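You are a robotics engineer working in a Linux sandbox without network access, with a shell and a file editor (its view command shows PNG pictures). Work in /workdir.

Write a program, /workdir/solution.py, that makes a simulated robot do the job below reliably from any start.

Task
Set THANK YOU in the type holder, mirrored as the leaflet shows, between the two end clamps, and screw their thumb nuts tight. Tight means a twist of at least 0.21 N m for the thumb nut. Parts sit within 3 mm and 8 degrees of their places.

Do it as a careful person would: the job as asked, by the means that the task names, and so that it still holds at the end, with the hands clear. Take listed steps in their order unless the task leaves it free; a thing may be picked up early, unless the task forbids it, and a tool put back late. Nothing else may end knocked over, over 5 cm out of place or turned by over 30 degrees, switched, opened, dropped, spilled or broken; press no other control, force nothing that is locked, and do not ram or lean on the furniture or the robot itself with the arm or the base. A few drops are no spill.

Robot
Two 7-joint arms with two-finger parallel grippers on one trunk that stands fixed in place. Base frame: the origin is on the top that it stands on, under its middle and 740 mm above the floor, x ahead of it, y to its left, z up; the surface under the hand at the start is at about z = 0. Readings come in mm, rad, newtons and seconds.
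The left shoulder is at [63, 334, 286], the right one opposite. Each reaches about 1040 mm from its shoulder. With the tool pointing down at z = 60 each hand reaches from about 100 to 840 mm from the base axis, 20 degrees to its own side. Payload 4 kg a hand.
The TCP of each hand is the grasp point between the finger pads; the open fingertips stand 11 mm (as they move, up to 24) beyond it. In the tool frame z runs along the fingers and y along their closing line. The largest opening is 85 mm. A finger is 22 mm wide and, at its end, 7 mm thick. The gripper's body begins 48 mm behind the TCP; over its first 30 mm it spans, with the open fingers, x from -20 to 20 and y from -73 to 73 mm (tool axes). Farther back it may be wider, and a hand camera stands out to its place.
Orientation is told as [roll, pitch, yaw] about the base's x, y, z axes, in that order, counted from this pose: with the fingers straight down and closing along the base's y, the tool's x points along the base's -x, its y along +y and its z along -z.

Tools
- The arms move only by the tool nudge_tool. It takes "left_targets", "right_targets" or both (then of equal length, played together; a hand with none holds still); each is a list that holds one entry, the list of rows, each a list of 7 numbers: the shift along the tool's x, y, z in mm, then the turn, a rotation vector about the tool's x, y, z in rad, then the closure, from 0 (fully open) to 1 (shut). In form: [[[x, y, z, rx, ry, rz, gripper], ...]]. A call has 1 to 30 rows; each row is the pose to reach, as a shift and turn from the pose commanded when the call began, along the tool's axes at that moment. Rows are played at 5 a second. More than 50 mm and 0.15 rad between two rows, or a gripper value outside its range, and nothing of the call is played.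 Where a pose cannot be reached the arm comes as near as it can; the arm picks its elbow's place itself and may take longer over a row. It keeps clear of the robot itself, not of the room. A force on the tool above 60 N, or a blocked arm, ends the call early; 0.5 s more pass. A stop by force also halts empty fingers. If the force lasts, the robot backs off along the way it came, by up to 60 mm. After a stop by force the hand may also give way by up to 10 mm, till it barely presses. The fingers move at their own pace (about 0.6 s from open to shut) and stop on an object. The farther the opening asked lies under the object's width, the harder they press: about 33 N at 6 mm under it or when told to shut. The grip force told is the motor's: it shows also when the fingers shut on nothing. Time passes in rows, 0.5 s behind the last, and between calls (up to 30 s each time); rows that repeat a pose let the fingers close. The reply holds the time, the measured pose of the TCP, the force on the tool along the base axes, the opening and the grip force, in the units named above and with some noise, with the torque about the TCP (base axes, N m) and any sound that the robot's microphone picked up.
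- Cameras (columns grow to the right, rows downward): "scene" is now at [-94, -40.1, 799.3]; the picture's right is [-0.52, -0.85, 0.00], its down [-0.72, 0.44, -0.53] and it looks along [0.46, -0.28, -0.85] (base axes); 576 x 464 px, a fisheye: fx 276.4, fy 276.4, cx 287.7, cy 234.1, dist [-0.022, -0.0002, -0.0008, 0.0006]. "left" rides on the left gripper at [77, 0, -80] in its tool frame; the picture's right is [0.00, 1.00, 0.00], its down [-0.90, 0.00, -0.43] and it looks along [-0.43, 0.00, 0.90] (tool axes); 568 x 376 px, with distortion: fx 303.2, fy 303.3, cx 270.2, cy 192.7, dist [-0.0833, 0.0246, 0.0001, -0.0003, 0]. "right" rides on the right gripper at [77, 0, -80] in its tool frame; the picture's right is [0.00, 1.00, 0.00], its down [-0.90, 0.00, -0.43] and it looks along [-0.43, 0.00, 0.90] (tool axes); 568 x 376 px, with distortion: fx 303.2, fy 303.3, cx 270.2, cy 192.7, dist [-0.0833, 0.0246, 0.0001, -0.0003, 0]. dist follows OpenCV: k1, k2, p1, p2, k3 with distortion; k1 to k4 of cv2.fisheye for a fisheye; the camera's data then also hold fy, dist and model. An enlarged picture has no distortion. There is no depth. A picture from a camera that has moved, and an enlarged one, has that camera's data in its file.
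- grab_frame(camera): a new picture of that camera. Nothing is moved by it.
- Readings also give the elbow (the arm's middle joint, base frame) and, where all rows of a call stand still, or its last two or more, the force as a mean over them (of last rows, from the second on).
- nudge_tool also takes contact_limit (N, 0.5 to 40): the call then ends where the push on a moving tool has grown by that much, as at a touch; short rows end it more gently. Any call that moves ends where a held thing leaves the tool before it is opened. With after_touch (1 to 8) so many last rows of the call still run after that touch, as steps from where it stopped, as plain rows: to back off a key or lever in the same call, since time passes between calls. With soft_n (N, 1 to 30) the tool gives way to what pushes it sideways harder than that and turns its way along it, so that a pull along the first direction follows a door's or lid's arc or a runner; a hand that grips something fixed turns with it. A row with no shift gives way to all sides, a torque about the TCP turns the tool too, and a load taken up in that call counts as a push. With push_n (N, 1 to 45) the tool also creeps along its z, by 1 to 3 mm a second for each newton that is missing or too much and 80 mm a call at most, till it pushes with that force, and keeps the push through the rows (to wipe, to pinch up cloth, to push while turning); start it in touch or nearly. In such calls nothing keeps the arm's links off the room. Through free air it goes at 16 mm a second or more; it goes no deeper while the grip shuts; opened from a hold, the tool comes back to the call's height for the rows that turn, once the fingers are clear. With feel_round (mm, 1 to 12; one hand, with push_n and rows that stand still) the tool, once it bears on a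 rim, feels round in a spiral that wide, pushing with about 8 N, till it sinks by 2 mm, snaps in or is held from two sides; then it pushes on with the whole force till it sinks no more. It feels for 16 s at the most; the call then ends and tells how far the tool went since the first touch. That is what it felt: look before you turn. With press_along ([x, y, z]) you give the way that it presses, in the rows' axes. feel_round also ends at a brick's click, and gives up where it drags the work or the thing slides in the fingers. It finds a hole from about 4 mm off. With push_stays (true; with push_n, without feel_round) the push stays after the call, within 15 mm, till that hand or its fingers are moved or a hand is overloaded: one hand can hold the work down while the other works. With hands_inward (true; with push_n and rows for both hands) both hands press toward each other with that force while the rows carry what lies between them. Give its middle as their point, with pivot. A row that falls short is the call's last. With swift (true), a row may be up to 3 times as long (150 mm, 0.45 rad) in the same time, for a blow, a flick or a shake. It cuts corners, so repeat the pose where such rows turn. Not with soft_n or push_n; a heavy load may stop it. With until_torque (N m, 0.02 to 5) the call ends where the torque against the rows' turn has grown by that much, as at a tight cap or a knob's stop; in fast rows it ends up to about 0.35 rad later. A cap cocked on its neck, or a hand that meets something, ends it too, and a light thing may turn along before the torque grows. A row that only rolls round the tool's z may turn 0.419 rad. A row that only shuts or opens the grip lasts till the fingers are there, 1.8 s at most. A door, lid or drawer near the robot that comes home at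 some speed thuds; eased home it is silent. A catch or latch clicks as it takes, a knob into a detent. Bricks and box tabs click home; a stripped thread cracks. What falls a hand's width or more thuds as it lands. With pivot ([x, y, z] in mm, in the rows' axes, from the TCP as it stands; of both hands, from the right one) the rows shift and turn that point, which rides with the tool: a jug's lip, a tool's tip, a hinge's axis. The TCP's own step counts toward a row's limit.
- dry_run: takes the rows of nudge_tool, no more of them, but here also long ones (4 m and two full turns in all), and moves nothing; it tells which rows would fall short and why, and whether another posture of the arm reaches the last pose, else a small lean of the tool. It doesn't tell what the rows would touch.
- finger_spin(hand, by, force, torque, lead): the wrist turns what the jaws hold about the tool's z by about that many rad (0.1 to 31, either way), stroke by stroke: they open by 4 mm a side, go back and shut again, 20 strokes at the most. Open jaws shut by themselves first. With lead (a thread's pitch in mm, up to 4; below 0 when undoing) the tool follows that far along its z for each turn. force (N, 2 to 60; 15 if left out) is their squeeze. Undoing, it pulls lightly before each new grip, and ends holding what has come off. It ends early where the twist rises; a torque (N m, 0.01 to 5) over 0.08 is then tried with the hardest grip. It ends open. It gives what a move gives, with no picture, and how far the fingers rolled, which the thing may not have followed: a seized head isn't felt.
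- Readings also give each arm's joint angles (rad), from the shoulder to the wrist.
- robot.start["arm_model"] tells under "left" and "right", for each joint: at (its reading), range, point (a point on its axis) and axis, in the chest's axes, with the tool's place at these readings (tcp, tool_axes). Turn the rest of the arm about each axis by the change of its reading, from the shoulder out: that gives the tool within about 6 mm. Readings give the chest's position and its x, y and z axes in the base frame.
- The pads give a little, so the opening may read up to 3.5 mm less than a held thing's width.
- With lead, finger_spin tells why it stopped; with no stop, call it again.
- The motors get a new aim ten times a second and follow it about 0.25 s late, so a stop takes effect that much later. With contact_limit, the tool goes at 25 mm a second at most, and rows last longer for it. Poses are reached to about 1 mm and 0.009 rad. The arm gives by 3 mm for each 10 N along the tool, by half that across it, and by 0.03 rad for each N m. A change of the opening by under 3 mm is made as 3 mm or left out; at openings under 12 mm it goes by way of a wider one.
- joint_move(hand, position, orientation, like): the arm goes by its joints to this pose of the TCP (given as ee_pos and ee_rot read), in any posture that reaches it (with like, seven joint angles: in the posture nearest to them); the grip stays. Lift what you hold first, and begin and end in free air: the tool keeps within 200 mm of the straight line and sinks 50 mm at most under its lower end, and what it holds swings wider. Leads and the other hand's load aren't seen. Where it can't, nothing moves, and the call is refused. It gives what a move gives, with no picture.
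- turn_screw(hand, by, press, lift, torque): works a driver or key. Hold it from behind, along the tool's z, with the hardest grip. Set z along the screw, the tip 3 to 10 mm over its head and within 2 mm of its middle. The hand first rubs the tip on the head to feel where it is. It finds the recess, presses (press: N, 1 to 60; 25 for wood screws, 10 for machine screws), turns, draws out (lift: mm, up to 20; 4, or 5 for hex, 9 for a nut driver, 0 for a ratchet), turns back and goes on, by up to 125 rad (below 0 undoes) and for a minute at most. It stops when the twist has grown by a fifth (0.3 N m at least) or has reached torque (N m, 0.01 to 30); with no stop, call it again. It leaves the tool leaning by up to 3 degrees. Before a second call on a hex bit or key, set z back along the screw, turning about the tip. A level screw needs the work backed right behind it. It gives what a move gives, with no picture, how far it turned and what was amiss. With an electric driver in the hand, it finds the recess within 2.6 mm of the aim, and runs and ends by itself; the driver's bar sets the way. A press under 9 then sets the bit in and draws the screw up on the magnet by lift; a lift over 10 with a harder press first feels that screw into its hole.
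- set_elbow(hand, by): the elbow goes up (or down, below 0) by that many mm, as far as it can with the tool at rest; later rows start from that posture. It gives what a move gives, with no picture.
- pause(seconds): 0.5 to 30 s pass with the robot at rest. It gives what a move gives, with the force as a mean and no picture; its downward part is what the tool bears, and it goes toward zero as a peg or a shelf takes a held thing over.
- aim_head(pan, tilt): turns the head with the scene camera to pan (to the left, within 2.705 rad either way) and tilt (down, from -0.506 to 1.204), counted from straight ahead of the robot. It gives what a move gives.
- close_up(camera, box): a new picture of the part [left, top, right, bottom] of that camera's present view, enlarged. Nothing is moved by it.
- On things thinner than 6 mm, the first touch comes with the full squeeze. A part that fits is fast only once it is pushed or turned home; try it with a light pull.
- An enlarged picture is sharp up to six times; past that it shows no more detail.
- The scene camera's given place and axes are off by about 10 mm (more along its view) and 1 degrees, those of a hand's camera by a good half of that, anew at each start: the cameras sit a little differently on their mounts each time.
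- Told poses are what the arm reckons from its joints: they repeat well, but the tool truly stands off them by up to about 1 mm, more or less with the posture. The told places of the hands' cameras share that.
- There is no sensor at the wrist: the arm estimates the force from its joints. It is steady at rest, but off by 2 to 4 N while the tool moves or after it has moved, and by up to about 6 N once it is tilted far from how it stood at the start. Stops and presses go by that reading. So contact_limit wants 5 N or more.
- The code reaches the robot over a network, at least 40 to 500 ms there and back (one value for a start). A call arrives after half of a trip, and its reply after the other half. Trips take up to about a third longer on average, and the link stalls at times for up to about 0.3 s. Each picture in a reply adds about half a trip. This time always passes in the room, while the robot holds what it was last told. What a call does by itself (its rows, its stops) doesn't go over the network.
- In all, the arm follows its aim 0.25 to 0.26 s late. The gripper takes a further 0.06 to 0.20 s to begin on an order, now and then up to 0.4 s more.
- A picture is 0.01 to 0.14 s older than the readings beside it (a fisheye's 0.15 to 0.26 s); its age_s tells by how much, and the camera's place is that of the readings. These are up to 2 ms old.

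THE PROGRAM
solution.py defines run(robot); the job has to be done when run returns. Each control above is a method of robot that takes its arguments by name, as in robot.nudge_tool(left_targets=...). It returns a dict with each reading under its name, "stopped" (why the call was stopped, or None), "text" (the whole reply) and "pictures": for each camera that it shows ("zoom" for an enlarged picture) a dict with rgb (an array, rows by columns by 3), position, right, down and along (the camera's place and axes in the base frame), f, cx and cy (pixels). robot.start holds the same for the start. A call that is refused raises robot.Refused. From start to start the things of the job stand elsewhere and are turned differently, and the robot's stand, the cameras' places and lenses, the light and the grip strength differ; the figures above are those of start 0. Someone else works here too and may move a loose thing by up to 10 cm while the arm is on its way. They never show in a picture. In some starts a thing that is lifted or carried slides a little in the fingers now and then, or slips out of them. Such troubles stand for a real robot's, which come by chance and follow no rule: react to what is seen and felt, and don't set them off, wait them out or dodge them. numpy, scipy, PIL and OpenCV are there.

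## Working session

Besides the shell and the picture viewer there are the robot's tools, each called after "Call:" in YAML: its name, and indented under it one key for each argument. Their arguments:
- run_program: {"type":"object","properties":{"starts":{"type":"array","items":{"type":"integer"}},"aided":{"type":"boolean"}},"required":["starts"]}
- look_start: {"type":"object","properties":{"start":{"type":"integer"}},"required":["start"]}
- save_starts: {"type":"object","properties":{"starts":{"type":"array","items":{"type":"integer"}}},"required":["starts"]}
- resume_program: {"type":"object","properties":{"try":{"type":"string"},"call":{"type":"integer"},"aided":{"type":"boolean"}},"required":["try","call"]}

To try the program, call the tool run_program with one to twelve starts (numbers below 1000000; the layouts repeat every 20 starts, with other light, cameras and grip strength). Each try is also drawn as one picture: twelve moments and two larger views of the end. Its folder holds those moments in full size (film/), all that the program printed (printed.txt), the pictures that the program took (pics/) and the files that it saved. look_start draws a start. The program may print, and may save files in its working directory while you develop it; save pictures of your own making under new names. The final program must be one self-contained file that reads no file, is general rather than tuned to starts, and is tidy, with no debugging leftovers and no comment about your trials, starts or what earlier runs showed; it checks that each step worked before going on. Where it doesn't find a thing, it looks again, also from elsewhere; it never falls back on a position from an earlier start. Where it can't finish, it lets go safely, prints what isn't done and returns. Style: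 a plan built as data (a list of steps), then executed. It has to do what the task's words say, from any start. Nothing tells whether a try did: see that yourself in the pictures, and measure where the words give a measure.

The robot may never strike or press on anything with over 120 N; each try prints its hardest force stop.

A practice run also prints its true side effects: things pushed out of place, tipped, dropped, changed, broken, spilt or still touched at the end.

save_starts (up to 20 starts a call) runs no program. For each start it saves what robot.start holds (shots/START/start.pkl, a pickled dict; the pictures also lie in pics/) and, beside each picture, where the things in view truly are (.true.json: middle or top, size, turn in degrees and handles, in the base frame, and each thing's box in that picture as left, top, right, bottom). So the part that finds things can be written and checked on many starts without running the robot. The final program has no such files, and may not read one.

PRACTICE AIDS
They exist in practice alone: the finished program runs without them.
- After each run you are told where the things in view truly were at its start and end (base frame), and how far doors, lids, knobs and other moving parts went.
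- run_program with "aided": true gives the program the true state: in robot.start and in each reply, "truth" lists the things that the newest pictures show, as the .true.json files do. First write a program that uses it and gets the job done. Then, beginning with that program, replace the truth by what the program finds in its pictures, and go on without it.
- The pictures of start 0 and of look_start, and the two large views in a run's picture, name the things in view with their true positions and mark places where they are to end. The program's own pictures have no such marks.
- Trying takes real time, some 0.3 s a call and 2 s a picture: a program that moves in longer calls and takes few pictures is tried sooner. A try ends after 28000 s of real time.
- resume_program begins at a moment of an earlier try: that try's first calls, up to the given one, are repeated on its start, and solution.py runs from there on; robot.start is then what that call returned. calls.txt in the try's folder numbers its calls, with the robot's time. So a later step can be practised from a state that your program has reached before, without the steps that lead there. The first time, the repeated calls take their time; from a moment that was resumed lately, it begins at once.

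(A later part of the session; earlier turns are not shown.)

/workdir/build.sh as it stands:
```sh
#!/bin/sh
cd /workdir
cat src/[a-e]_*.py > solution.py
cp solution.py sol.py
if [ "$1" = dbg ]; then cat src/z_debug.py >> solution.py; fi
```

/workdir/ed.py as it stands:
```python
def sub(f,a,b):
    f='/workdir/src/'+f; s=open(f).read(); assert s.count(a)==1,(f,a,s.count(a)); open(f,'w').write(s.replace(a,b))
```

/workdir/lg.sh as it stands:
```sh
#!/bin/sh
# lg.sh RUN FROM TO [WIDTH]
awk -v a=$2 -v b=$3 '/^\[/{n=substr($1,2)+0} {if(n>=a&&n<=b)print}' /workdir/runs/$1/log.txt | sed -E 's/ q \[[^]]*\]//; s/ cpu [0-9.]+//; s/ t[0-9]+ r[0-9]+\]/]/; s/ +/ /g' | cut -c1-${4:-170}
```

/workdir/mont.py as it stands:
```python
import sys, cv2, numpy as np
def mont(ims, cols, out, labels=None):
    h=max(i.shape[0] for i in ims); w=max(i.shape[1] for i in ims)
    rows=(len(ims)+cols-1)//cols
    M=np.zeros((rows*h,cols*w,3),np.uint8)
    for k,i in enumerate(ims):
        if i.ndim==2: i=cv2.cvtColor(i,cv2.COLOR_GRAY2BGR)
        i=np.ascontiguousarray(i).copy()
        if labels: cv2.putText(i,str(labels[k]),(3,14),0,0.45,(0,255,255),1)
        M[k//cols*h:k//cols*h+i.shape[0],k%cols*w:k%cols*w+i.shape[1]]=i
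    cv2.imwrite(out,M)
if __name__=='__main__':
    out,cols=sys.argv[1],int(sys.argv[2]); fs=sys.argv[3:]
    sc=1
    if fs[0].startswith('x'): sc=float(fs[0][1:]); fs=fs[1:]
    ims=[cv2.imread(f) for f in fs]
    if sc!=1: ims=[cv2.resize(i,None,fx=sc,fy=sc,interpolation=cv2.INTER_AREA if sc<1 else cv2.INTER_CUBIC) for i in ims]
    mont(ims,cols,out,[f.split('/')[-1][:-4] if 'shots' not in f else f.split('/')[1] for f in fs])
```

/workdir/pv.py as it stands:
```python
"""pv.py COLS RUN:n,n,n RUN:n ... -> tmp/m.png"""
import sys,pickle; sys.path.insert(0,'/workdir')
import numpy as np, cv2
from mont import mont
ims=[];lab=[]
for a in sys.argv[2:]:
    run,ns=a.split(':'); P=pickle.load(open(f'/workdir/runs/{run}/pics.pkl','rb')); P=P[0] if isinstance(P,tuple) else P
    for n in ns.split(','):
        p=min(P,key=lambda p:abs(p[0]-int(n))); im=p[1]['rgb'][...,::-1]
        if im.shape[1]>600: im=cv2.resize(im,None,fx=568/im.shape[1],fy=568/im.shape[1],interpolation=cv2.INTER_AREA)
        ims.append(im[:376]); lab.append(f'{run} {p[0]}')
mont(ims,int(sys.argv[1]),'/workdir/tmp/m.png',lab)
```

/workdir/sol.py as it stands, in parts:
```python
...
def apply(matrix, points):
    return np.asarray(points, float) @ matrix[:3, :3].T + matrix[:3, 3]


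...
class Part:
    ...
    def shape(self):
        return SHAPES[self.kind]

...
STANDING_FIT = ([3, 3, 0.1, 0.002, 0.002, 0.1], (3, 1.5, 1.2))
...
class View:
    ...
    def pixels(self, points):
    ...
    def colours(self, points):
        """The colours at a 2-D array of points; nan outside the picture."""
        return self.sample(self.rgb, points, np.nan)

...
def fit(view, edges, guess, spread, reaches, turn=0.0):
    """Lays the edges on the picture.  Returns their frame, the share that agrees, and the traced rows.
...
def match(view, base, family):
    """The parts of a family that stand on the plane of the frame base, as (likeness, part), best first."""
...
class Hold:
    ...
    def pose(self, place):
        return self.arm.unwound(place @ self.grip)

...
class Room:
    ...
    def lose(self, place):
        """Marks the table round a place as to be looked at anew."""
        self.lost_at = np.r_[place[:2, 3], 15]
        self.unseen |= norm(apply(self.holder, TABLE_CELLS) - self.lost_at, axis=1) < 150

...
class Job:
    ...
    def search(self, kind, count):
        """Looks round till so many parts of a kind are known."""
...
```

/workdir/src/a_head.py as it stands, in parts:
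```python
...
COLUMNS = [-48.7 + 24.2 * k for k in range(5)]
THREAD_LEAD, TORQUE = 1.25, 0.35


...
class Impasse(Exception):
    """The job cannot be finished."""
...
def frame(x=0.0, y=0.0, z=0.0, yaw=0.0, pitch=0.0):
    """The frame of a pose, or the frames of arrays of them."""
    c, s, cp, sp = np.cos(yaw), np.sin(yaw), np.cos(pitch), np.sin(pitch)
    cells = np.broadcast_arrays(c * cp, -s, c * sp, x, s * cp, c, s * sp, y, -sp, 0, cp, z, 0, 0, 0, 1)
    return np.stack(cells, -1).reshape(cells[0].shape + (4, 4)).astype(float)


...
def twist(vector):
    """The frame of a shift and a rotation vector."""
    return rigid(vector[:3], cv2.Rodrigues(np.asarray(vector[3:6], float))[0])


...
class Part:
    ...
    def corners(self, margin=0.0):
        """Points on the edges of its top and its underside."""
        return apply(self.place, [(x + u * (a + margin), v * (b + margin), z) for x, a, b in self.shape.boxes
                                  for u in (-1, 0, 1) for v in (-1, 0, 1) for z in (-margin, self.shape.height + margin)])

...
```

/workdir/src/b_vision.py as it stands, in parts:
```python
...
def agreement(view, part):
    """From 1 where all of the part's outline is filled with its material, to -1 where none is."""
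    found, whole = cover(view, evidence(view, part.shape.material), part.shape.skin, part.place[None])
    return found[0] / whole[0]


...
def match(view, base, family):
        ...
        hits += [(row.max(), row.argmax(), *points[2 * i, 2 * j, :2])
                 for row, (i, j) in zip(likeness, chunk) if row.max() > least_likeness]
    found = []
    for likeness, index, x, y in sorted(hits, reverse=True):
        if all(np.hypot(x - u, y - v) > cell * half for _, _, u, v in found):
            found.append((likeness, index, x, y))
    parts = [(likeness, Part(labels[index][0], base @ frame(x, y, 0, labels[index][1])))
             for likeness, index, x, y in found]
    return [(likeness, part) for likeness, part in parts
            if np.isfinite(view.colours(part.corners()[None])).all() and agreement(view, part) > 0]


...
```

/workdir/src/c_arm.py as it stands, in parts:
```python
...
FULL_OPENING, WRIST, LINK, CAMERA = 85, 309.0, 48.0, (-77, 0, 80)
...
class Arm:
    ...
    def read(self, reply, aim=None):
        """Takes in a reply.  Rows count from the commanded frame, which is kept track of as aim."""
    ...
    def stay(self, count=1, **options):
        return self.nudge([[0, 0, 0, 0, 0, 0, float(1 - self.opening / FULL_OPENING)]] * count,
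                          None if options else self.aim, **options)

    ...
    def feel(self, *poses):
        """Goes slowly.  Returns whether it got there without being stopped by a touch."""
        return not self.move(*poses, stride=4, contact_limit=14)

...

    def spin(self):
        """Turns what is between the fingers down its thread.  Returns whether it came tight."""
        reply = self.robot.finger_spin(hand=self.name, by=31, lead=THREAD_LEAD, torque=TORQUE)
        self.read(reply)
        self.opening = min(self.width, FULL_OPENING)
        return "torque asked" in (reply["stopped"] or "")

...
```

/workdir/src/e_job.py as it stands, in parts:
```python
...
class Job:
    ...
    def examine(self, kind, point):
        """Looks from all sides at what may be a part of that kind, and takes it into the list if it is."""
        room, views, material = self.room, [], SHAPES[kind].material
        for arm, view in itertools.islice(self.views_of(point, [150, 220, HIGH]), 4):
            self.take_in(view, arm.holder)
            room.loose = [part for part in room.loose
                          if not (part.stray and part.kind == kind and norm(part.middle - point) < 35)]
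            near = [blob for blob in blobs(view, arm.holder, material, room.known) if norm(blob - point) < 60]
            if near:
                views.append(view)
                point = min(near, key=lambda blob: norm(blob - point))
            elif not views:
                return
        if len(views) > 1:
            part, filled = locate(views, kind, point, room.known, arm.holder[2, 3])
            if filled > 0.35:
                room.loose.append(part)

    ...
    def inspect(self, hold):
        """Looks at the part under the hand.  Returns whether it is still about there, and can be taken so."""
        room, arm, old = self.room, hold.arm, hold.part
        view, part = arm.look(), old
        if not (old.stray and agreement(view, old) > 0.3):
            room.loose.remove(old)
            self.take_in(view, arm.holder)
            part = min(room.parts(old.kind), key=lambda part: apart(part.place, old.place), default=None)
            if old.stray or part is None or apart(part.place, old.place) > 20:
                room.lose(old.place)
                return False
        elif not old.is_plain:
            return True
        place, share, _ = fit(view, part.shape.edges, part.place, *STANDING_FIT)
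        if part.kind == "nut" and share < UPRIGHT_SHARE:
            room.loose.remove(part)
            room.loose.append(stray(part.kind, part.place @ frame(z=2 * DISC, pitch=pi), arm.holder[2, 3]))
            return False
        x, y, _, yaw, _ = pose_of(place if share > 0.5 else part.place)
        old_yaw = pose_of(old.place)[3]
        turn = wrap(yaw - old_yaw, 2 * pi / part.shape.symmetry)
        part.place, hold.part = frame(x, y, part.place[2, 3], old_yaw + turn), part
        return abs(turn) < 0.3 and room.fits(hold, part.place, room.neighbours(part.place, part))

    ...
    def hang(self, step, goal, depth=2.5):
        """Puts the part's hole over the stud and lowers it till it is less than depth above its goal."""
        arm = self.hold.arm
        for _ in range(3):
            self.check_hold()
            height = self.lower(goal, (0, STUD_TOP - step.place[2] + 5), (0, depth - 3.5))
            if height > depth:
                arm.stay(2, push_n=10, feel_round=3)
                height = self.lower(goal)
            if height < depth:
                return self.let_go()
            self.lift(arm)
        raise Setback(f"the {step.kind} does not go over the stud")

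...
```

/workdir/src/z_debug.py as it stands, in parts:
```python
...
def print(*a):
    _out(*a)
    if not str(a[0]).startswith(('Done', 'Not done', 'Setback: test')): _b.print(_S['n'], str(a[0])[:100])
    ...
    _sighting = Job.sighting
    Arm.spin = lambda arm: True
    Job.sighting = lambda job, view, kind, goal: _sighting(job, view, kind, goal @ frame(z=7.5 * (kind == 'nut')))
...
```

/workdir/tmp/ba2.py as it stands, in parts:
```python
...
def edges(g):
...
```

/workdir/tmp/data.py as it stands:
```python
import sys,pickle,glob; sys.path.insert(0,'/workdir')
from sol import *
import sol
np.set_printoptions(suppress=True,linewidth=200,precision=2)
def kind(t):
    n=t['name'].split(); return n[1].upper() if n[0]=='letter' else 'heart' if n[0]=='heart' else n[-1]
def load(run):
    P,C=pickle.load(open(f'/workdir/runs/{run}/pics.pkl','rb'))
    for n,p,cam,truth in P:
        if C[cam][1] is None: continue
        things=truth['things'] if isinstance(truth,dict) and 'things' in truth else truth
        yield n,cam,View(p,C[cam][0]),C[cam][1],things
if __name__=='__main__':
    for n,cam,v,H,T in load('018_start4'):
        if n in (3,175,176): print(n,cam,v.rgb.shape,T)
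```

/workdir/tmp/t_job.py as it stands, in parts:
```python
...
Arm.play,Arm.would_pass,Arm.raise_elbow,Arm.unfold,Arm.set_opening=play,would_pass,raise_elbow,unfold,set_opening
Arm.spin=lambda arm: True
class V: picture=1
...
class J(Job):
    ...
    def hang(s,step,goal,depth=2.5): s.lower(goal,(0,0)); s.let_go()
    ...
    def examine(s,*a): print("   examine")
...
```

View /workdir/tmp/m.png

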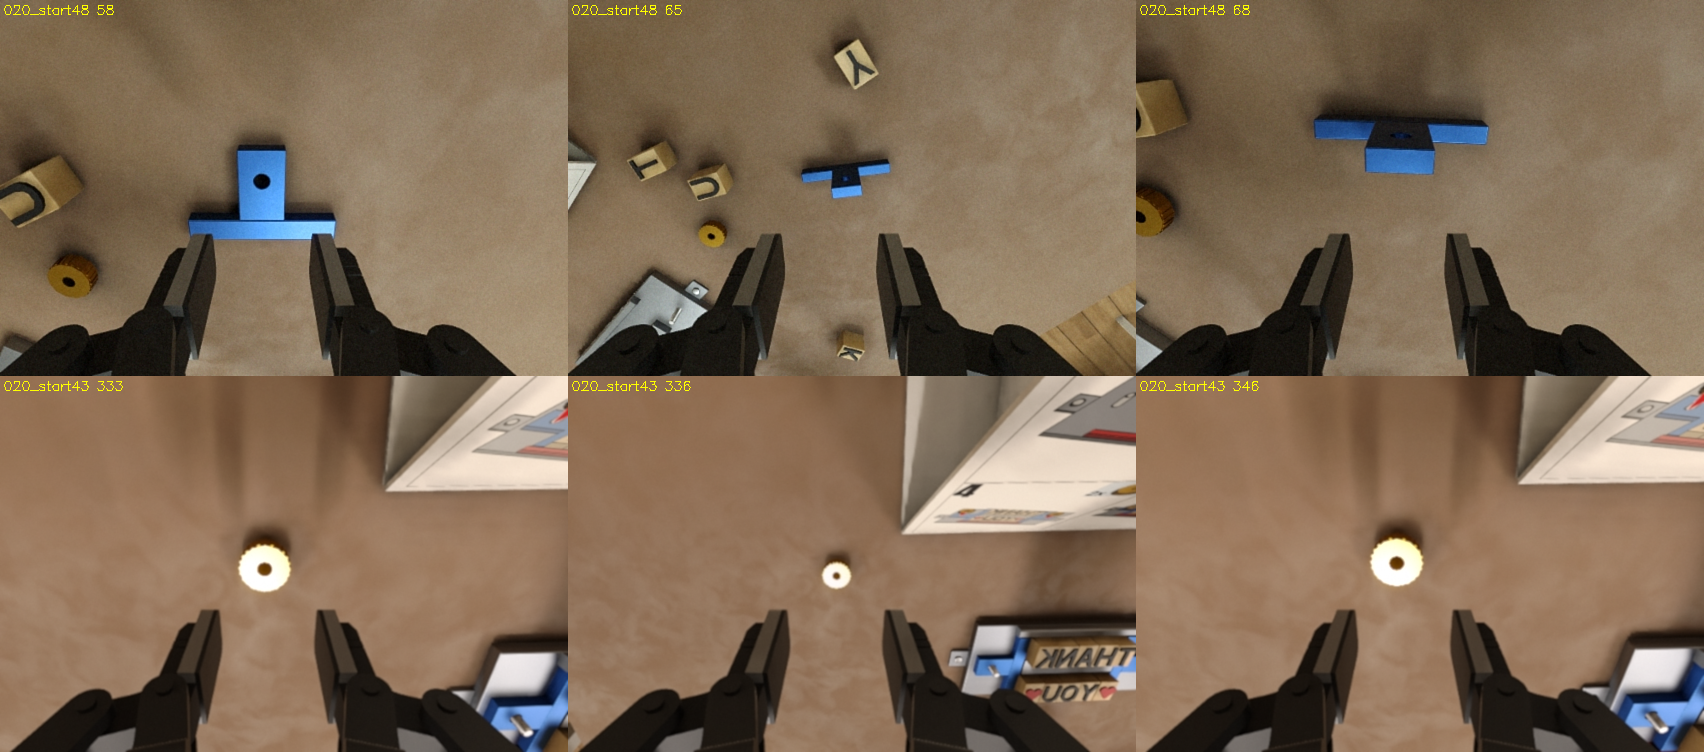

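```bash
cd /workdir && export OMP_NUM_THREADS=1 && cat > tmp/t_gl.py <<'E'
import sys,re,json; sys.path.insert(0,'/workdir/tmp')
from data import *
out=[]
ag=sol.agreement; sol.agreement=lambda v,p:1
for run in sys.argv[2:]:
    s=int(run.split('start')[1])%20
    for n,cam,v,H,T in load(run):
        for lk,p in match(v,H,'nut'):
            if abs(apply(inv(H),p.middle)[:2]/(128,60)).max()<1: continue
            x,y=v.pixels(p.middle); x=int(x);y=int(y); d=norm(v.eye-p.middle); r=int(25*v.picture['f']/d)
            im=np.pad(v.rgb,((r,r),(r,r),(0,0)))[y:y+2*r,x:x+2*r,::-1].astype(np.uint8)
            top=v.colours(apply(p.place,[[(9*np.cos(a),9*np.sin(a),14) for a in range(6)]]))[0].mean(0)
            near=None if not T else min((norm(np.array(t['centre'])-p.middle),kind(t)) for t in T)
            out.append(dict(run=run,n=n,cam=cam,lk=lk,ag=ag(v,p),sh=fit(v,p.shape.edges,p.place,*STANDING_FIT)[1],d=d,top=top,near=near,im=cv2.resize(im,(96,96)),p=p.middle))
pickle.dump(out,open(sys.argv[1],'wb'))
E
(timeout 570 python3 tmp/t_gl.py tmp/g1.pkl 020_start4{0,1,2,3,4,5,6,7} 019_start24 & timeout 570 python3 tmp/t_gl.py tmp/g2.pkl 020_start{49,50,51} 019_start{20,21,25,27,29,30}; wait); python3 - <<'E'
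import pickle,numpy as np,sys
sys.path.insert(0,'/workdir')
from mont import mont
D=pickle.load(open('/workdir/tmp/g1.pkl','rb'))+pickle.load(open('/workdir/tmp/g2.pkl','rb'))
L=sorted([d for d in D if d['ag']<0.15],key=lambda d:-d['ag']); print(len(D),len(L))
L=L[::max(1,len(L)//90)][:96]
import cv2
ims=[]
for d in L:
    im=cv2.resize(d['im'],(112,112)); cv2.putText(im,f"{d['ag']:.2f} {d['sh']:.2f}",(2,12),0,.42,(255,255,0),1); cv2.putText(im,f"{d['lk']:.2f} {d['cam'][0]}{d['d']:.0f}",(2,108),0,.42,(255,255,0),1); ims.append(im)
ims+=[np.zeros_like(ims[0])]*(-len(ims)%12)
cv2.imwrite('/workdir/tmp/m.png',np.vstack([np.hstack(ims[i:i+12]) for i in range(0,len(ims),12)]))
E
```

```text
764 274
```

View /workdir/tmp/m.png

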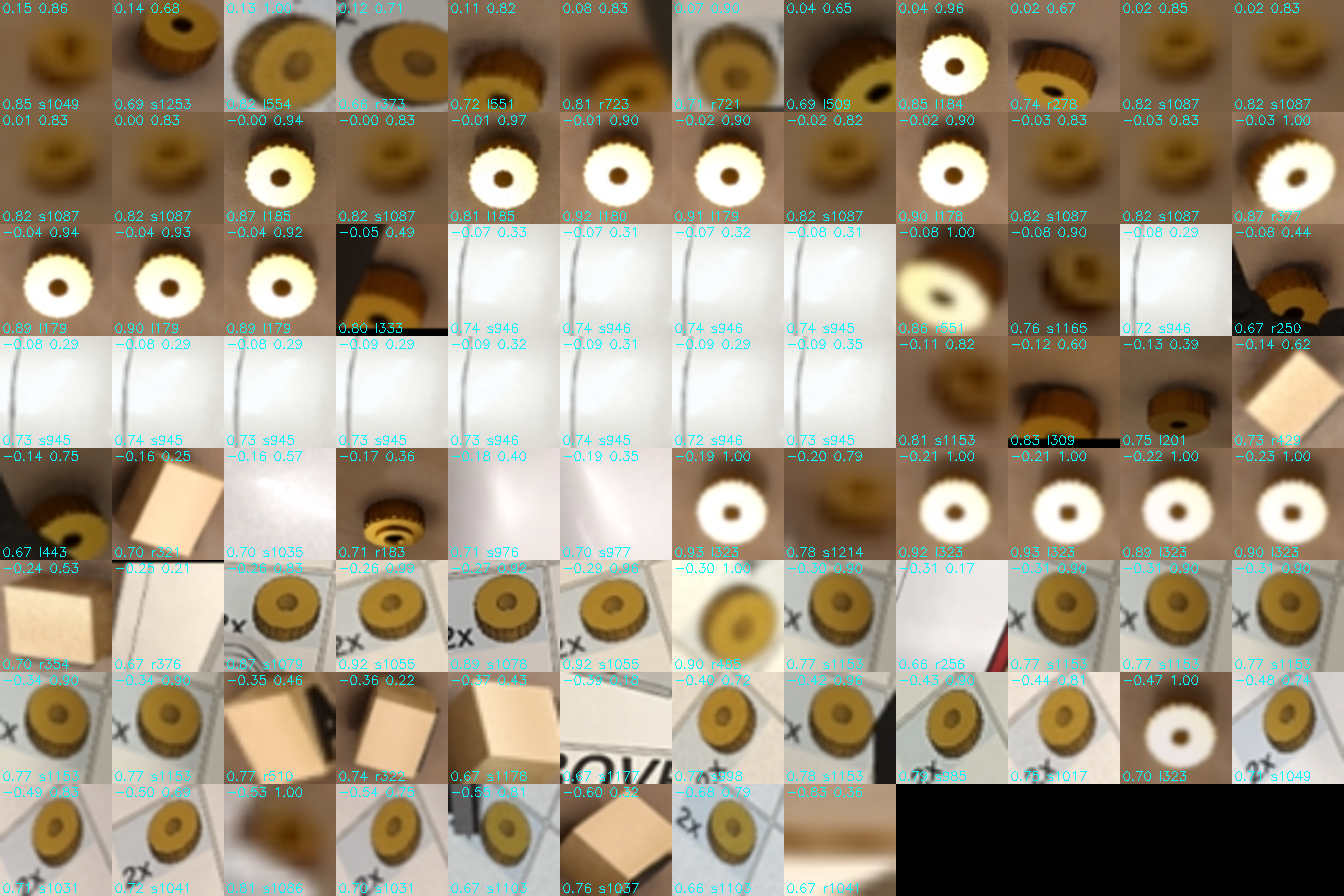

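```bash
cd /workdir && python3 - <<'E'
import re,glob
for f in sorted(glob.glob('runs/020_start*/log.txt')):
    out=[];prev=None
    for l in open(f):
        m=re.search(r"\] (nudge|finge) (\w) .*?\[([-\d.]+), ([-\d.]+), ([-\d.]+)\] \[([-\d.]+), ([-\d.]+), ([-\d.]+)\] F .*? w ([\d.]+)",l)
        if not m: continue
        if m[1]=='finge':
            if prev[1]!='finge': out.append(f'\n   z0 {prev[5]}'); x0,y0=float(prev[3]),float(prev[4])
            r=re.search(r"rolled: ([\d.]+)', 'strokes: (\d+)'(.*)",l)
            out.append(f"| z{m[5]} d{((float(m[3])-x0)**2+(float(m[4])-y0)**2)**.5:.1f} {float(r[1]):.1f}/{r[2]} w{m[9]} {'TIGHT' if 'asked' in r[3] else r[3][13:40]}")
        prev=m
    print(f[9:16],*out)
E
grep -h "sound\|crack\|click" runs/020*/log.txt | cut -c1-50 | head -3
```

```text
start40 
   z0 55.1 | z52.7 d2.6 16.8/6 w42.4  | z50.6 d3.1 15.7/6 w42.4  | z49.5 d2.7 6.1/7 w42.4 TIGHT 
   z0 55.9 | z53.1 d1.8 15.9/6 w42.4  | z51.0 d1.8 13.3/5 w42.4  | z49.3 d1.6 8.8/5 w42.4 TIGHT
start41 
   z0 54.4 | z51.5 d0.3 16.9/6 w42.3  | z48.8 d0.1 15.7/6 w42.3  | z47.9 d0.5 5.2/4 w42.3 TIGHT 
   z0 55.0 | z52.5 d0.3 17.3/6 w43.2  | z49.4 d0.4 15.7/6 w42.3  | z48.2 d0.6 5.1/4 w42.3 TIGHT
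start42 
   z0 54.0 | z50.6 d1.6 16.9/6 w43.5  | z46.5 d1.4 15.7/6 w43.2  | z45.7 d1.3 4.7/6 w42.0 TIGHT 
   z0 54.0 | z49.0 d1.6 17.3/6 w43.5  | z46.0 d1.7 15.7/6 w43.2  | z45.9 d1.2 4.0/6 w42.0 TIGHT
start43
start44 
   z0 55.5 | z52.4 d0.9 17.1/6 w43.1  | z49.8 d1.0 15.5/6 w42.4  | z49.3 d1.1 7.3/8 w42.4  | z49.0 d1.6 0.0/2 w42.8 TIGHT 
   z0 55.2 | z52.9 d0.4 16.4/6 w43.5  | z50.0 d0.2 12.7/5 w43.5  | z48.6 d0.1 9.5/6 w42.4  | z48.3 d0.4 1.1/4 w42.4 TIGHT
start45 
   z0 55.7 | z52.7 d1.3 18.0/6 w43.6  | z48.9 d0.8 16.4/6 w43.6  | z48.5 d0.8 3.4/4 w43.2 TIGHT 
   z0 56.7 | z52.8 d1.5 16.8/6 w43.6  | z50.1 d1.8 15.7/6 w43.2  | z49.3 d1.7 5.6/4 w42.0 TIGHT
start46 
   z0 57.0 | z54.7 d0.5 18.0/6 w43.8  | z51.6 d1.0 15.7/6 w43.0  | z51.3 d0.7 3.8/4 w42.3 TIGHT 
   z0 56.0 | z52.1 d0.1 17.1/6 w42.3  | z49.7 d0.6 15.7/6 w42.3  | z48.9 d0.5 5.1/4 w42.3 TIGHT
start47 
   z0 55.9 | z52.8 d0.5 17.1/6 w43.8  | z49.5 d0.5 15.7/6 w43.0  | z48.7 d0.9 5.2/4 w42.3 TIGHT 
   z0 57.1 | z54.7 d0.2 17.3/6 w43.0  | z52.4 d1.2 15.7/6 w42.3  | z51.8 d0.9 4.7/4 w42.3 TIGHT
start48
start49 
   z0 56.5 | z54.2 d1.0 18.0/6 w43.2  | z52.5 d1.4 15.7/6 w42.4  | z52.6 d1.6 4.3/4 w42.4 TIGHT 
   z0 55.7 | z53.0 d1.3 15.2/6 w41.9  | z51.7 d0.9 14.1/6 w41.9  | z50.2 d0.9 8.5/5 w42.4 TIGHT
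start50 
   z0 55.6 | z53.6 d1.4 17.3/6 w43.7  | z51.8 d1.5 15.7/6 w42.6  | z51.9 d1.8 12.6/6 w42.6  | z52.3 d1.9 4.2/7 w42.9 TIGHT 
   z0 57.0 | z54.3 d0.6 17.1/6 w43.7  | z52.6 d0.6 15.7/6 w43.7  | z55.4 d2.0 12.6/6 w42.6  | z60.0 d3.5 3.5/4 w0.0 he grip shut on nothing'] | z60.0 d3.5 0.0/0 w0.0 he jaws are shut, and hold  | z60.0 d3.5 0.0/0 w0.0 he jaws are shut, and hold 
start51 
   z0 57.2 | z53.0 d1.9 18.0/6 w42.3  | z50.8 d1.1 15.9/6 w42.3  | z50.4 d1.0 12.6/5 w42.3  | z50.0 d0.2 7.4/7 w42.8 TIGHT 
   z0 57.0 | z54.3 d1.4 17.3/6 w43.7  | z51.2 d1.4 15.7/6 w42.3  | z50.8 d1.2 5.1/4 w43.1 TIGHT
```

```bash
cd /workdir && cat runs/020_start50/calls.txt | sed -n '303,309p' | cut -c1-120; cat > solution.py <<'E'
import numpy as np
def run(robot):
    def show(tag,r):
        g=robot.grab_frame(camera='right'); T=g.get('truth'); T=T['things'] if isinstance(T,dict) else T
        n=[t for t in T if 'nut' in t['name'] and t['centre'][0]>450]
        print(tag,r['right_ee_pos'],r['right_ee_rot'][2],'w',r['right_width'],'gf',r['right_gripper_force'],'T',r['right_wrist_torque'][2],r['stopped'],[l for l in r['text'].split('\n') if l.startswith(('fingers','strokes'))],n and (n[0]['centre'][2],n[0]['yaw']))
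    def nudge(rows,**k): return robot.nudge_tool(right_targets=[rows],**k)
    show('seat',nudge([[0,0,2.6,0,0,0,.5]]))
    for k in range(3):
        r=robot.finger_spin(hand='right',by=31,lead=1.25,torque=.35,force=40); show('spin',r)
        if r['stopped']: break
    show('shut',nudge([[0,0,0,0,0,0,1]]))
    for k in range(10):
        show('turn',nudge([[0,0,0,0,0,.025,1]]*3))
E
```

```text
303 707.5 s nudge_tool
304 708.9 s nudge_tool
305 773.1 s finger_spin
306 844.7 s finger_spin
307 911.1 s finger_spin
308 960.4 s finger_spin
309 962.5 s finger_spin
```

Call:
resume_program:
  try: "020_start50"
  call: 306
  aided: true

```text
start 50: the program ran to its end; ended at 946 s after 28 calls; force stops 0; side effects: type nut is still touched; picture: runs/021_start50/film.png
truly, at the start (base frame, mm): letter t block middle [463.0, -491.0, 14.0], turned -99.0 degrees; letter h block middle [246.0, 69.0, 14.0], turned 5.0 degrees; letter a block middle [424.0, -429.0, 14.0], turned 4.0 degrees; letter n block middle [218.0, -123.0, 14.0], turned -106.0 degrees; letter k block middle [508.0, -190.0, 14.0], turned 129.0 degrees; heart block middle [242.0, -34.0, 14.0], turned 59.0 degrees; letter y block middle [796.0, -335.0, 14.0], turned -64.0 degrees; letter o block middle [325.0, -315.0, 14.0], turned -24.0 degrees; letter u block middle [668.0, -424.0, 14.0], turned 136.0 degrees; heart block middle [437.0, -129.0, 14.0], turned 44.0 degrees; end clamp middle [93.0, -105.0, 5.0], turned 164.0 degrees; end clamp middle [721.0, -511.0, 5.0], turned -69.0 degrees; thumb nut middle [147.0, 118.0, 7.0], turned -35.0 degrees; thumb nut middle [594.0, -479.0, 7.0], turned 8.0 degrees; leaflet middle [581.0, -54.0, 133.0], turned -49.0 degrees
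truly, at the end (base frame, mm): letter t block middle [460.0, -244.0, 26.0], turned -45.0 degrees; letter h block middle [442.0, -227.0, 26.0], turned -45.0 degrees; letter a block middle [426.0, -210.0, 26.0], turned -45.0 degrees; letter n block middle [409.0, -193.0, 26.0], turned -45.0 degrees; letter k block middle [391.0, -175.0, 26.0], turned -44.0 degrees; heart block middle [420.0, -285.0, 26.0], turned -44.0 degrees; letter y block middle [402.0, -267.0, 26.0], turned -45.0 degrees; letter o block middle [385.0, -250.0, 26.0], turned -45.0 degrees; letter u block middle [368.0, -233.0, 26.0], turned -45.0 degrees; heart block middle [351.0, -216.0, 26.0], turned -45.0 degrees; end clamp middle [342.0, -167.0, 17.0], turned 135.0 degrees; end clamp middle [469.0, -294.0, 17.0], turned -45.0 degrees; thumb nut middle [477.0, -301.0, 29.0], turned 35.0 degrees; thumb nut middle [335.0, -160.0, 29.0], turned 60.0 degrees; leaflet middle [581.0, -54.0, 133.0], turned -49.0 degrees
seat [476.3, -300.3, 50.4] -0.624 w 43.3 gf 0.2 T 0.2 None [] (30.0, -35.0)
spin [476.1, -300.8, 49.3] 0.662 w 42.6 gf 0.0 T 0.22 None ['fingers rolled: 7.645', 'strokes: 8'] (29.0, 36.0)
spin [476.4, -300.7, 49.2] 0.56 w 42.9 gf 0.0 T 0.23 the twist at the wrist rose to the torque asked for ['fingers rolled: 0.035', 'strokes: 2'] (29.0, 36.0)
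shut [476.4, -300.7, 49.2] 0.562 w 28.5 gf 26.2 T 0.21 None [] (29.0, 36.0)
turn [476.5, -300.7, 49.2] 0.544 w 28.5 gf 25.4 T 0.57 None [] (29.0, 36.0)
turn [476.5, -300.7, 49.2] 0.524 w 28.5 gf 25.8 T 0.41 None [] (29.0, 36.0)
turn [476.6, -300.7, 49.2] 0.497 w 28.9 gf 25.8 T 0.52 None [] (29.0, 36.0)
turn [476.6, -300.6, 49.1] 0.475 w 28.9 gf 26.0 T 0.49 None [] (29.0, 35.0)
turn [476.7, -300.5, 49.1] 0.447 w 28.9 gf 25.6 T 0.43 None [] (29.0, 35.0)
turn [476.7, -300.6, 49.0] 0.425 w 28.9 gf 25.9 T 0.3 None [] (29.0, 35.0)
turn [476.7, -300.5, 49.0] 0.394 w 28.9 gf 25.3 T 0.43 None [] (29.0, 35.0)
turn [476.6, -300.6, 49.0] 0.37 w 28.9 gf 25.7 T 0.4 None [] (29.0, 35.0)
turn [476.7, -300.6, 49.0] 0.346 w 28.9 gf 25.9 T 0.19 None [] (29.0, 35.0)
turn [476.7, -300.6, 48.9] 0.323 w 28.9 gf 25.7 T 0.24 None [] (29.0, 35.0)
```

```bash
cd /workdir; ./lg.sh 020_start49 114 124 190; echo; ./lg.sh 020_start49 306 316 260; echo; ./lg.sh 020_start51 68 76 170 | grep -v notice; ./lg.sh 020_start51 109 118 170| grep -v notice; python3 pv.py 3 020_start49:115,122,125 020_start51:69,76,111
```

```text
[114] notice K[372, -448, 144] | A H K N O T Y heart heart nut nut unseen 283
[114] fit share 0.96 n 132 d [ 0.47 0.22 0.01 0.01 -0. 1.99] at [ 371.42 -448.02 -0.05 2.55]
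[115] nudge r 15 {'contact_limit': 14} [371.1, -447.7, 36.8] [0.003, 0.002, 2.547] F [1.3, -0.4, -0.1] w 41.6 4.1 
[116] nudge r 1 [371.4, -447.8, 36.9] [0.003, 0.003, 2.547] F [1.0, -0.5, 0.0] w 32.0 1.5 
[117] nudge r 2 [371.3, -447.9, 92.4] [0.002, 0.003, 2.547] F [1.1, -2.2, 1.0] w 32.0 1.7 
[119] nudge r 20 [335.4, -196.1, 92.2] [0.0, -0.004, -1.057] F [1.2, -1.7, 1.2] w 32.0 6.4 
[121] nudge r 2 [321.4, -174.8, 91.8] [0.002, -0.003, -0.78] F [1.1, -0.9, -0.2] w 32.0 1.5 
[122] fit share 0.14 n 44 d [-1.18 -0.43 0.34 -0.16 4.2 1.49] at [ 320.39 -174.3 55.33 -0.75]
Setback: the K does not sit in the fingers as it should.
[124] nudge r 7 [158.4, 18.0, 92.2] [0.003, 0.005, -0.584] F [2.4, 0.2, 0.8] w 32.0 2.9 

[306] fit share 0.85 n 94 d [ 1.61 0.11 -0. -0. -0.02 -0.2 ] at [ 333.71 -267.7 11.98 -0.79]
Done: set the Y at x 24, y -28.
[306] plan set the heart at x 48, y -28: left RELOC pick [ 162.9 -293.2 38.2 -0.78 0.2 ] put [ 204.34 -282.44 38.4 -0.59 0.2 ]
[308] nudge r 15 [159.9, -552.9, 134.5] [-0.005, 0.0, -2.794] F [2.1, -0.9, 1.4] w 41.6 4.9 
[310] nudge l 20 [147.1, -198.6, 102.3] [0.001, 0.152, -0.49] F [-0.4, 1.1, -0.6] w 41.6 6.5 
[311] dry left hand would fall short: row 3 (row 3: the arm would meet the other arm; short by 20.0 mm and 0.052 rad; no clear posture reaches the last pose from here; it does with the tool turned by [-0.175, 0.175, 0.052] rad about the base axes)
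[312] set_e l 0 {'by': 300} [147.1, -198.4, 102.7] [0.0, 0.145, -0.491] F [-0.8, 0.8, -0.7] w 41.6 1.4 ['left hand out of reach, approached as far as the arm can: row 1']
[313] dry left hand would fall short: row 3 (row 3: the arm would meet the other arm; short by 20.0 mm and 0.052 rad; no clear posture reaches the last pose from here; it does with the tool turned by [-0.175, 0.175, 0.052] rad about the base axes)
Setback: the left arm cannot go the way that was planned.
[313] plan set the heart at x 48, y -28: left RELOC pick [ 162.9 -293.2 38.2 2.36 -0.2 ] put [ 204.34 -282.44 38.4 2.56 -0.2 ]
[315] nudge l 20 [189.4, -289.9, 109.2] [0.0, -0.185, 2.229] F [0.2, 0.4, -0.8] w 41.6 7.6 

[68] nudge r 8 [383.6, -584.9, 92.0] [0.002, -0.001, 1.412] F [-1.6, 1.8, 0.8] w 36.4 4.2 
[69] fit share 1.00 n 120 d [-0.68 -1.34 -0.1 0.02 0.05 -0.74] at [ 387.96 -583.55 0.04 1.4 ]
[70] nudge r 18 {'contact_limit': 14} [388.5, -583.5, 26.2] [0.002, -0.002, 1.403] F [0.4, -0.1, 0.3] w 36.4 7.0 
[71] nudge r 1 [388.5, -583.5, 26.1] [0.002, -0.002, 1.403] F [0.5, -0.1, 0.5] w 0.0 2.6 
[72] nudge r 1 [388.5, -583.5, 26.1] [0.002, -0.002, 1.403] F [0.5, 0.0, 0.5] w 36.1 1.7 
Setback: the fingers did not get hold of the clamp.
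[73] nudge r 2 [387.9, -583.4, 92.3] [0.0, 0.0, 1.403] F [0.7, -0.8, -0.9] w 36.1 1.5 
[73] SEARCH clamp 2
[75] nudge r 4 [387.5, -650.2, 220.4] [0.0, 0.005, 1.567] F [1.5, 0.1, 0.7] w 36.1 1.9 
[76] blobs 0 []
[76] plan hang the clamp at x -100, y 0: right final pick [ 352.63 -620.64 26.17 1.41 -0. ] put [ 323.12 -150.61 38.13 1.57 -0. ]
[109] nudge l 20 [296.6, -238.3, 144.0] [-0.005, -0.106, -2.979] F [-0.5, 0.7, -1.5] w 33.6 4.7 
[111] nudge l 4 [165.6, -342.3, 91.6] [-0.004, -0.099, -2.676] F [0.1, -0.6, -1.6] w 33.6 2.0 
[112] fit share 0.98 n 133 d [ 0.59 -1.62 0. 0. 0.11 -3.39] at [ 160.64 -344.23 -0.6 -1.16]
[113] nudge l 15 {'contact_limit': 14} [164.2, -342.4, 49.9] [0.0, -0.105, -2.729] F [-0.1, 0.2, 0.0] w 33.6 4.9 ["left hand out of reach, approached as far as the arm ca
[114] nudge l 1 [164.2, -342.4, 50.0] [0.0, -0.105, -2.729] F [-0.1, 0.2, 0.0] w 33.6 0.9 
Setback: the fingers did not get hold of the K.
[115] nudge l 1 [167.9, -340.1, 91.0] [0.0, -0.105, -2.728] F [-0.2, -0.8, -0.9] w 33.6 1.1 
[115] SEARCH K 1
[117] nudge l 4 [218.9, -311.1, 221.5] [0.004, 0.002, -2.618] F [-1.0, 0.6, -0.4] w 33.6 1.4 
[118] blobs 1 [[-45.0, -279.0]]
[118] plan set the K at x -49, y 28: left RELOC pick [ 165.97 -341.86 38.32 3.61 -0.2 ] put [ 138.76 -185.37 38.55 3.87 -0.2 ]
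```

View /workdir/tmp/m.png

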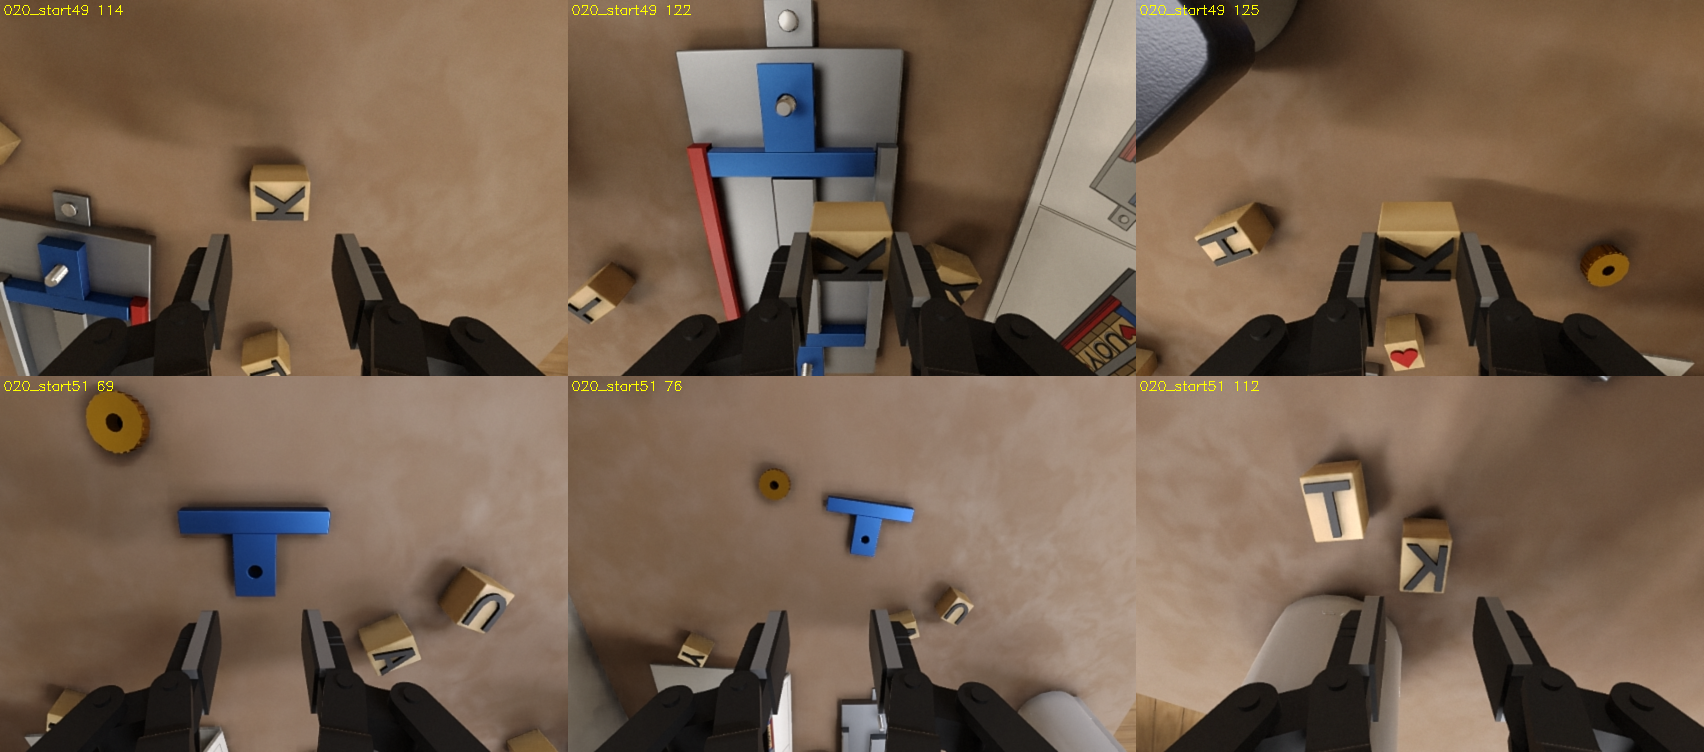

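```bash
cd /workdir && export OMP_NUM_THREADS=1; python3 - <<'E'
from ed import sub
sub('b_vision.py','''    return [(likeness, part) for likeness, part in parts
            if np.isfinite(view.colours(part.corners()[None])).all() and agreement(view, part) > 0]
''','''    return [(likeness, part) for likeness, part in parts if is_borne_out(view, part)]


def is_borne_out(view, part):
    """Whether a part is wholly in the picture and shows its material.  A nut may glare and show only its edges."""
    if not np.isfinite(view.colours(part.corners()[None])).all():
        return False
    return agreement(view, part) > 0 or part.kind == "nut" and fit(view, part.shape.edges, part.place, *STANDING_FIT)[1] > 0.75
''')
sub('e_job.py','''                room.lose(old.place)
                return False
''','''                room.barred.append((arm, arm.pose))
                room.lose(old.place)
                self.examine(old.kind, old.middle)
                return False
''')
sub('e_job.py','''            room.loose = [part for part in room.loose
                          if not (part.stray and part.kind == kind and norm(part.middle - point) < 35)]
''','''            room.loose = [part for part in room.loose if part.kind != kind or norm(part.middle - point) > 35]
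''')
sub('a_head.py','''THREAD_LEAD, TORQUE = 1.25, 0.35
''','''THREAD_LEAD = 1.25
# The squeeze (N) and the twist (N m) of each spell of turning a nut.  Weak fingers slip short of the first twist.
SPINS = [(15, 0.35)] + [(40, 0.35)] * 3 + [(40, 0.28)] * 3
''')
sub('c_arm.py','''    def spin(self):
        """Turns what is between the fingers down its thread.  Returns whether it came tight."""
        reply = self.robot.finger_spin(hand=self.name, by=31, lead=THREAD_LEAD, torque=TORQUE)
        self.read(reply)
        self.opening = min(self.width, FULL_OPENING)
''','''    def spin(self, force, torque):
        """Turns what is between the fingers down its thread.  Returns whether it came tight."""
        reply = self.robot.finger_spin(hand=self.name, by=31, lead=THREAD_LEAD, force=force, torque=torque)
        self.read(reply)
''')
sub('e_job.py','''        arm = self.hold.arm
        self.hang(step, goal, depth=10)
        if not any(arm.spin() for _ in range(6)):
            raise Impasse("the nut does not come tight")
''','''        """Starts the nut on its stud and turns it tight.  The fingers creep up it, and are set anew in between."""
        hold, arm = self.hold, self.hold.arm
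        self.hang(step, goal, depth=10)
        for force, torque in SPINS:
            if arm.spin(force, torque):
                return
            arm.stay()
            arm.feel(hold.pose(frame(z=1) @ goal))
        print(f"Not sure: the twist was not reached at the step to {step}.")
''')
sub('z_debug.py','Arm.spin = lambda arm: True','Arm.spin = lambda arm, *a: True')
E
sed -i 's/Arm.spin=lambda arm: True/Arm.spin=lambda arm,*a: True/' tmp/t_job.py; ./build.sh; grep -n "stray" src/e_job.py
```

```text
256:        if not (old.stray and agreement(view, old) > 0.3):
260:            if old.stray or part is None or apart(part.place, old.place) > 20:
270:            room.loose.append(stray(part.kind, part.place @ frame(z=2 * DISC, pitch=pi), arm.holder[2, 3]))
336:        self.room.loose.append(Part(hold.part.kind, spot, stray=spot[2, 2] < 0.9))
```

```bash
cd /workdir && sed -i 's/^_LIMIT = .*/_LIMIT = 1500; _NOSPIN = True; _DROP = 0.6/' src/z_debug.py && ./build.sh dbg && python3 -m pyflakes sol.py; export OMP_NUM_THREADS=1; timeout 200 python3 tmp/t_job.py 0 3
```

```text
START 3 rests [75, 46]
  views [6, 6] t 363 cpu 25 end z [330, 330]
python3.13: No module named pyflakes
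```

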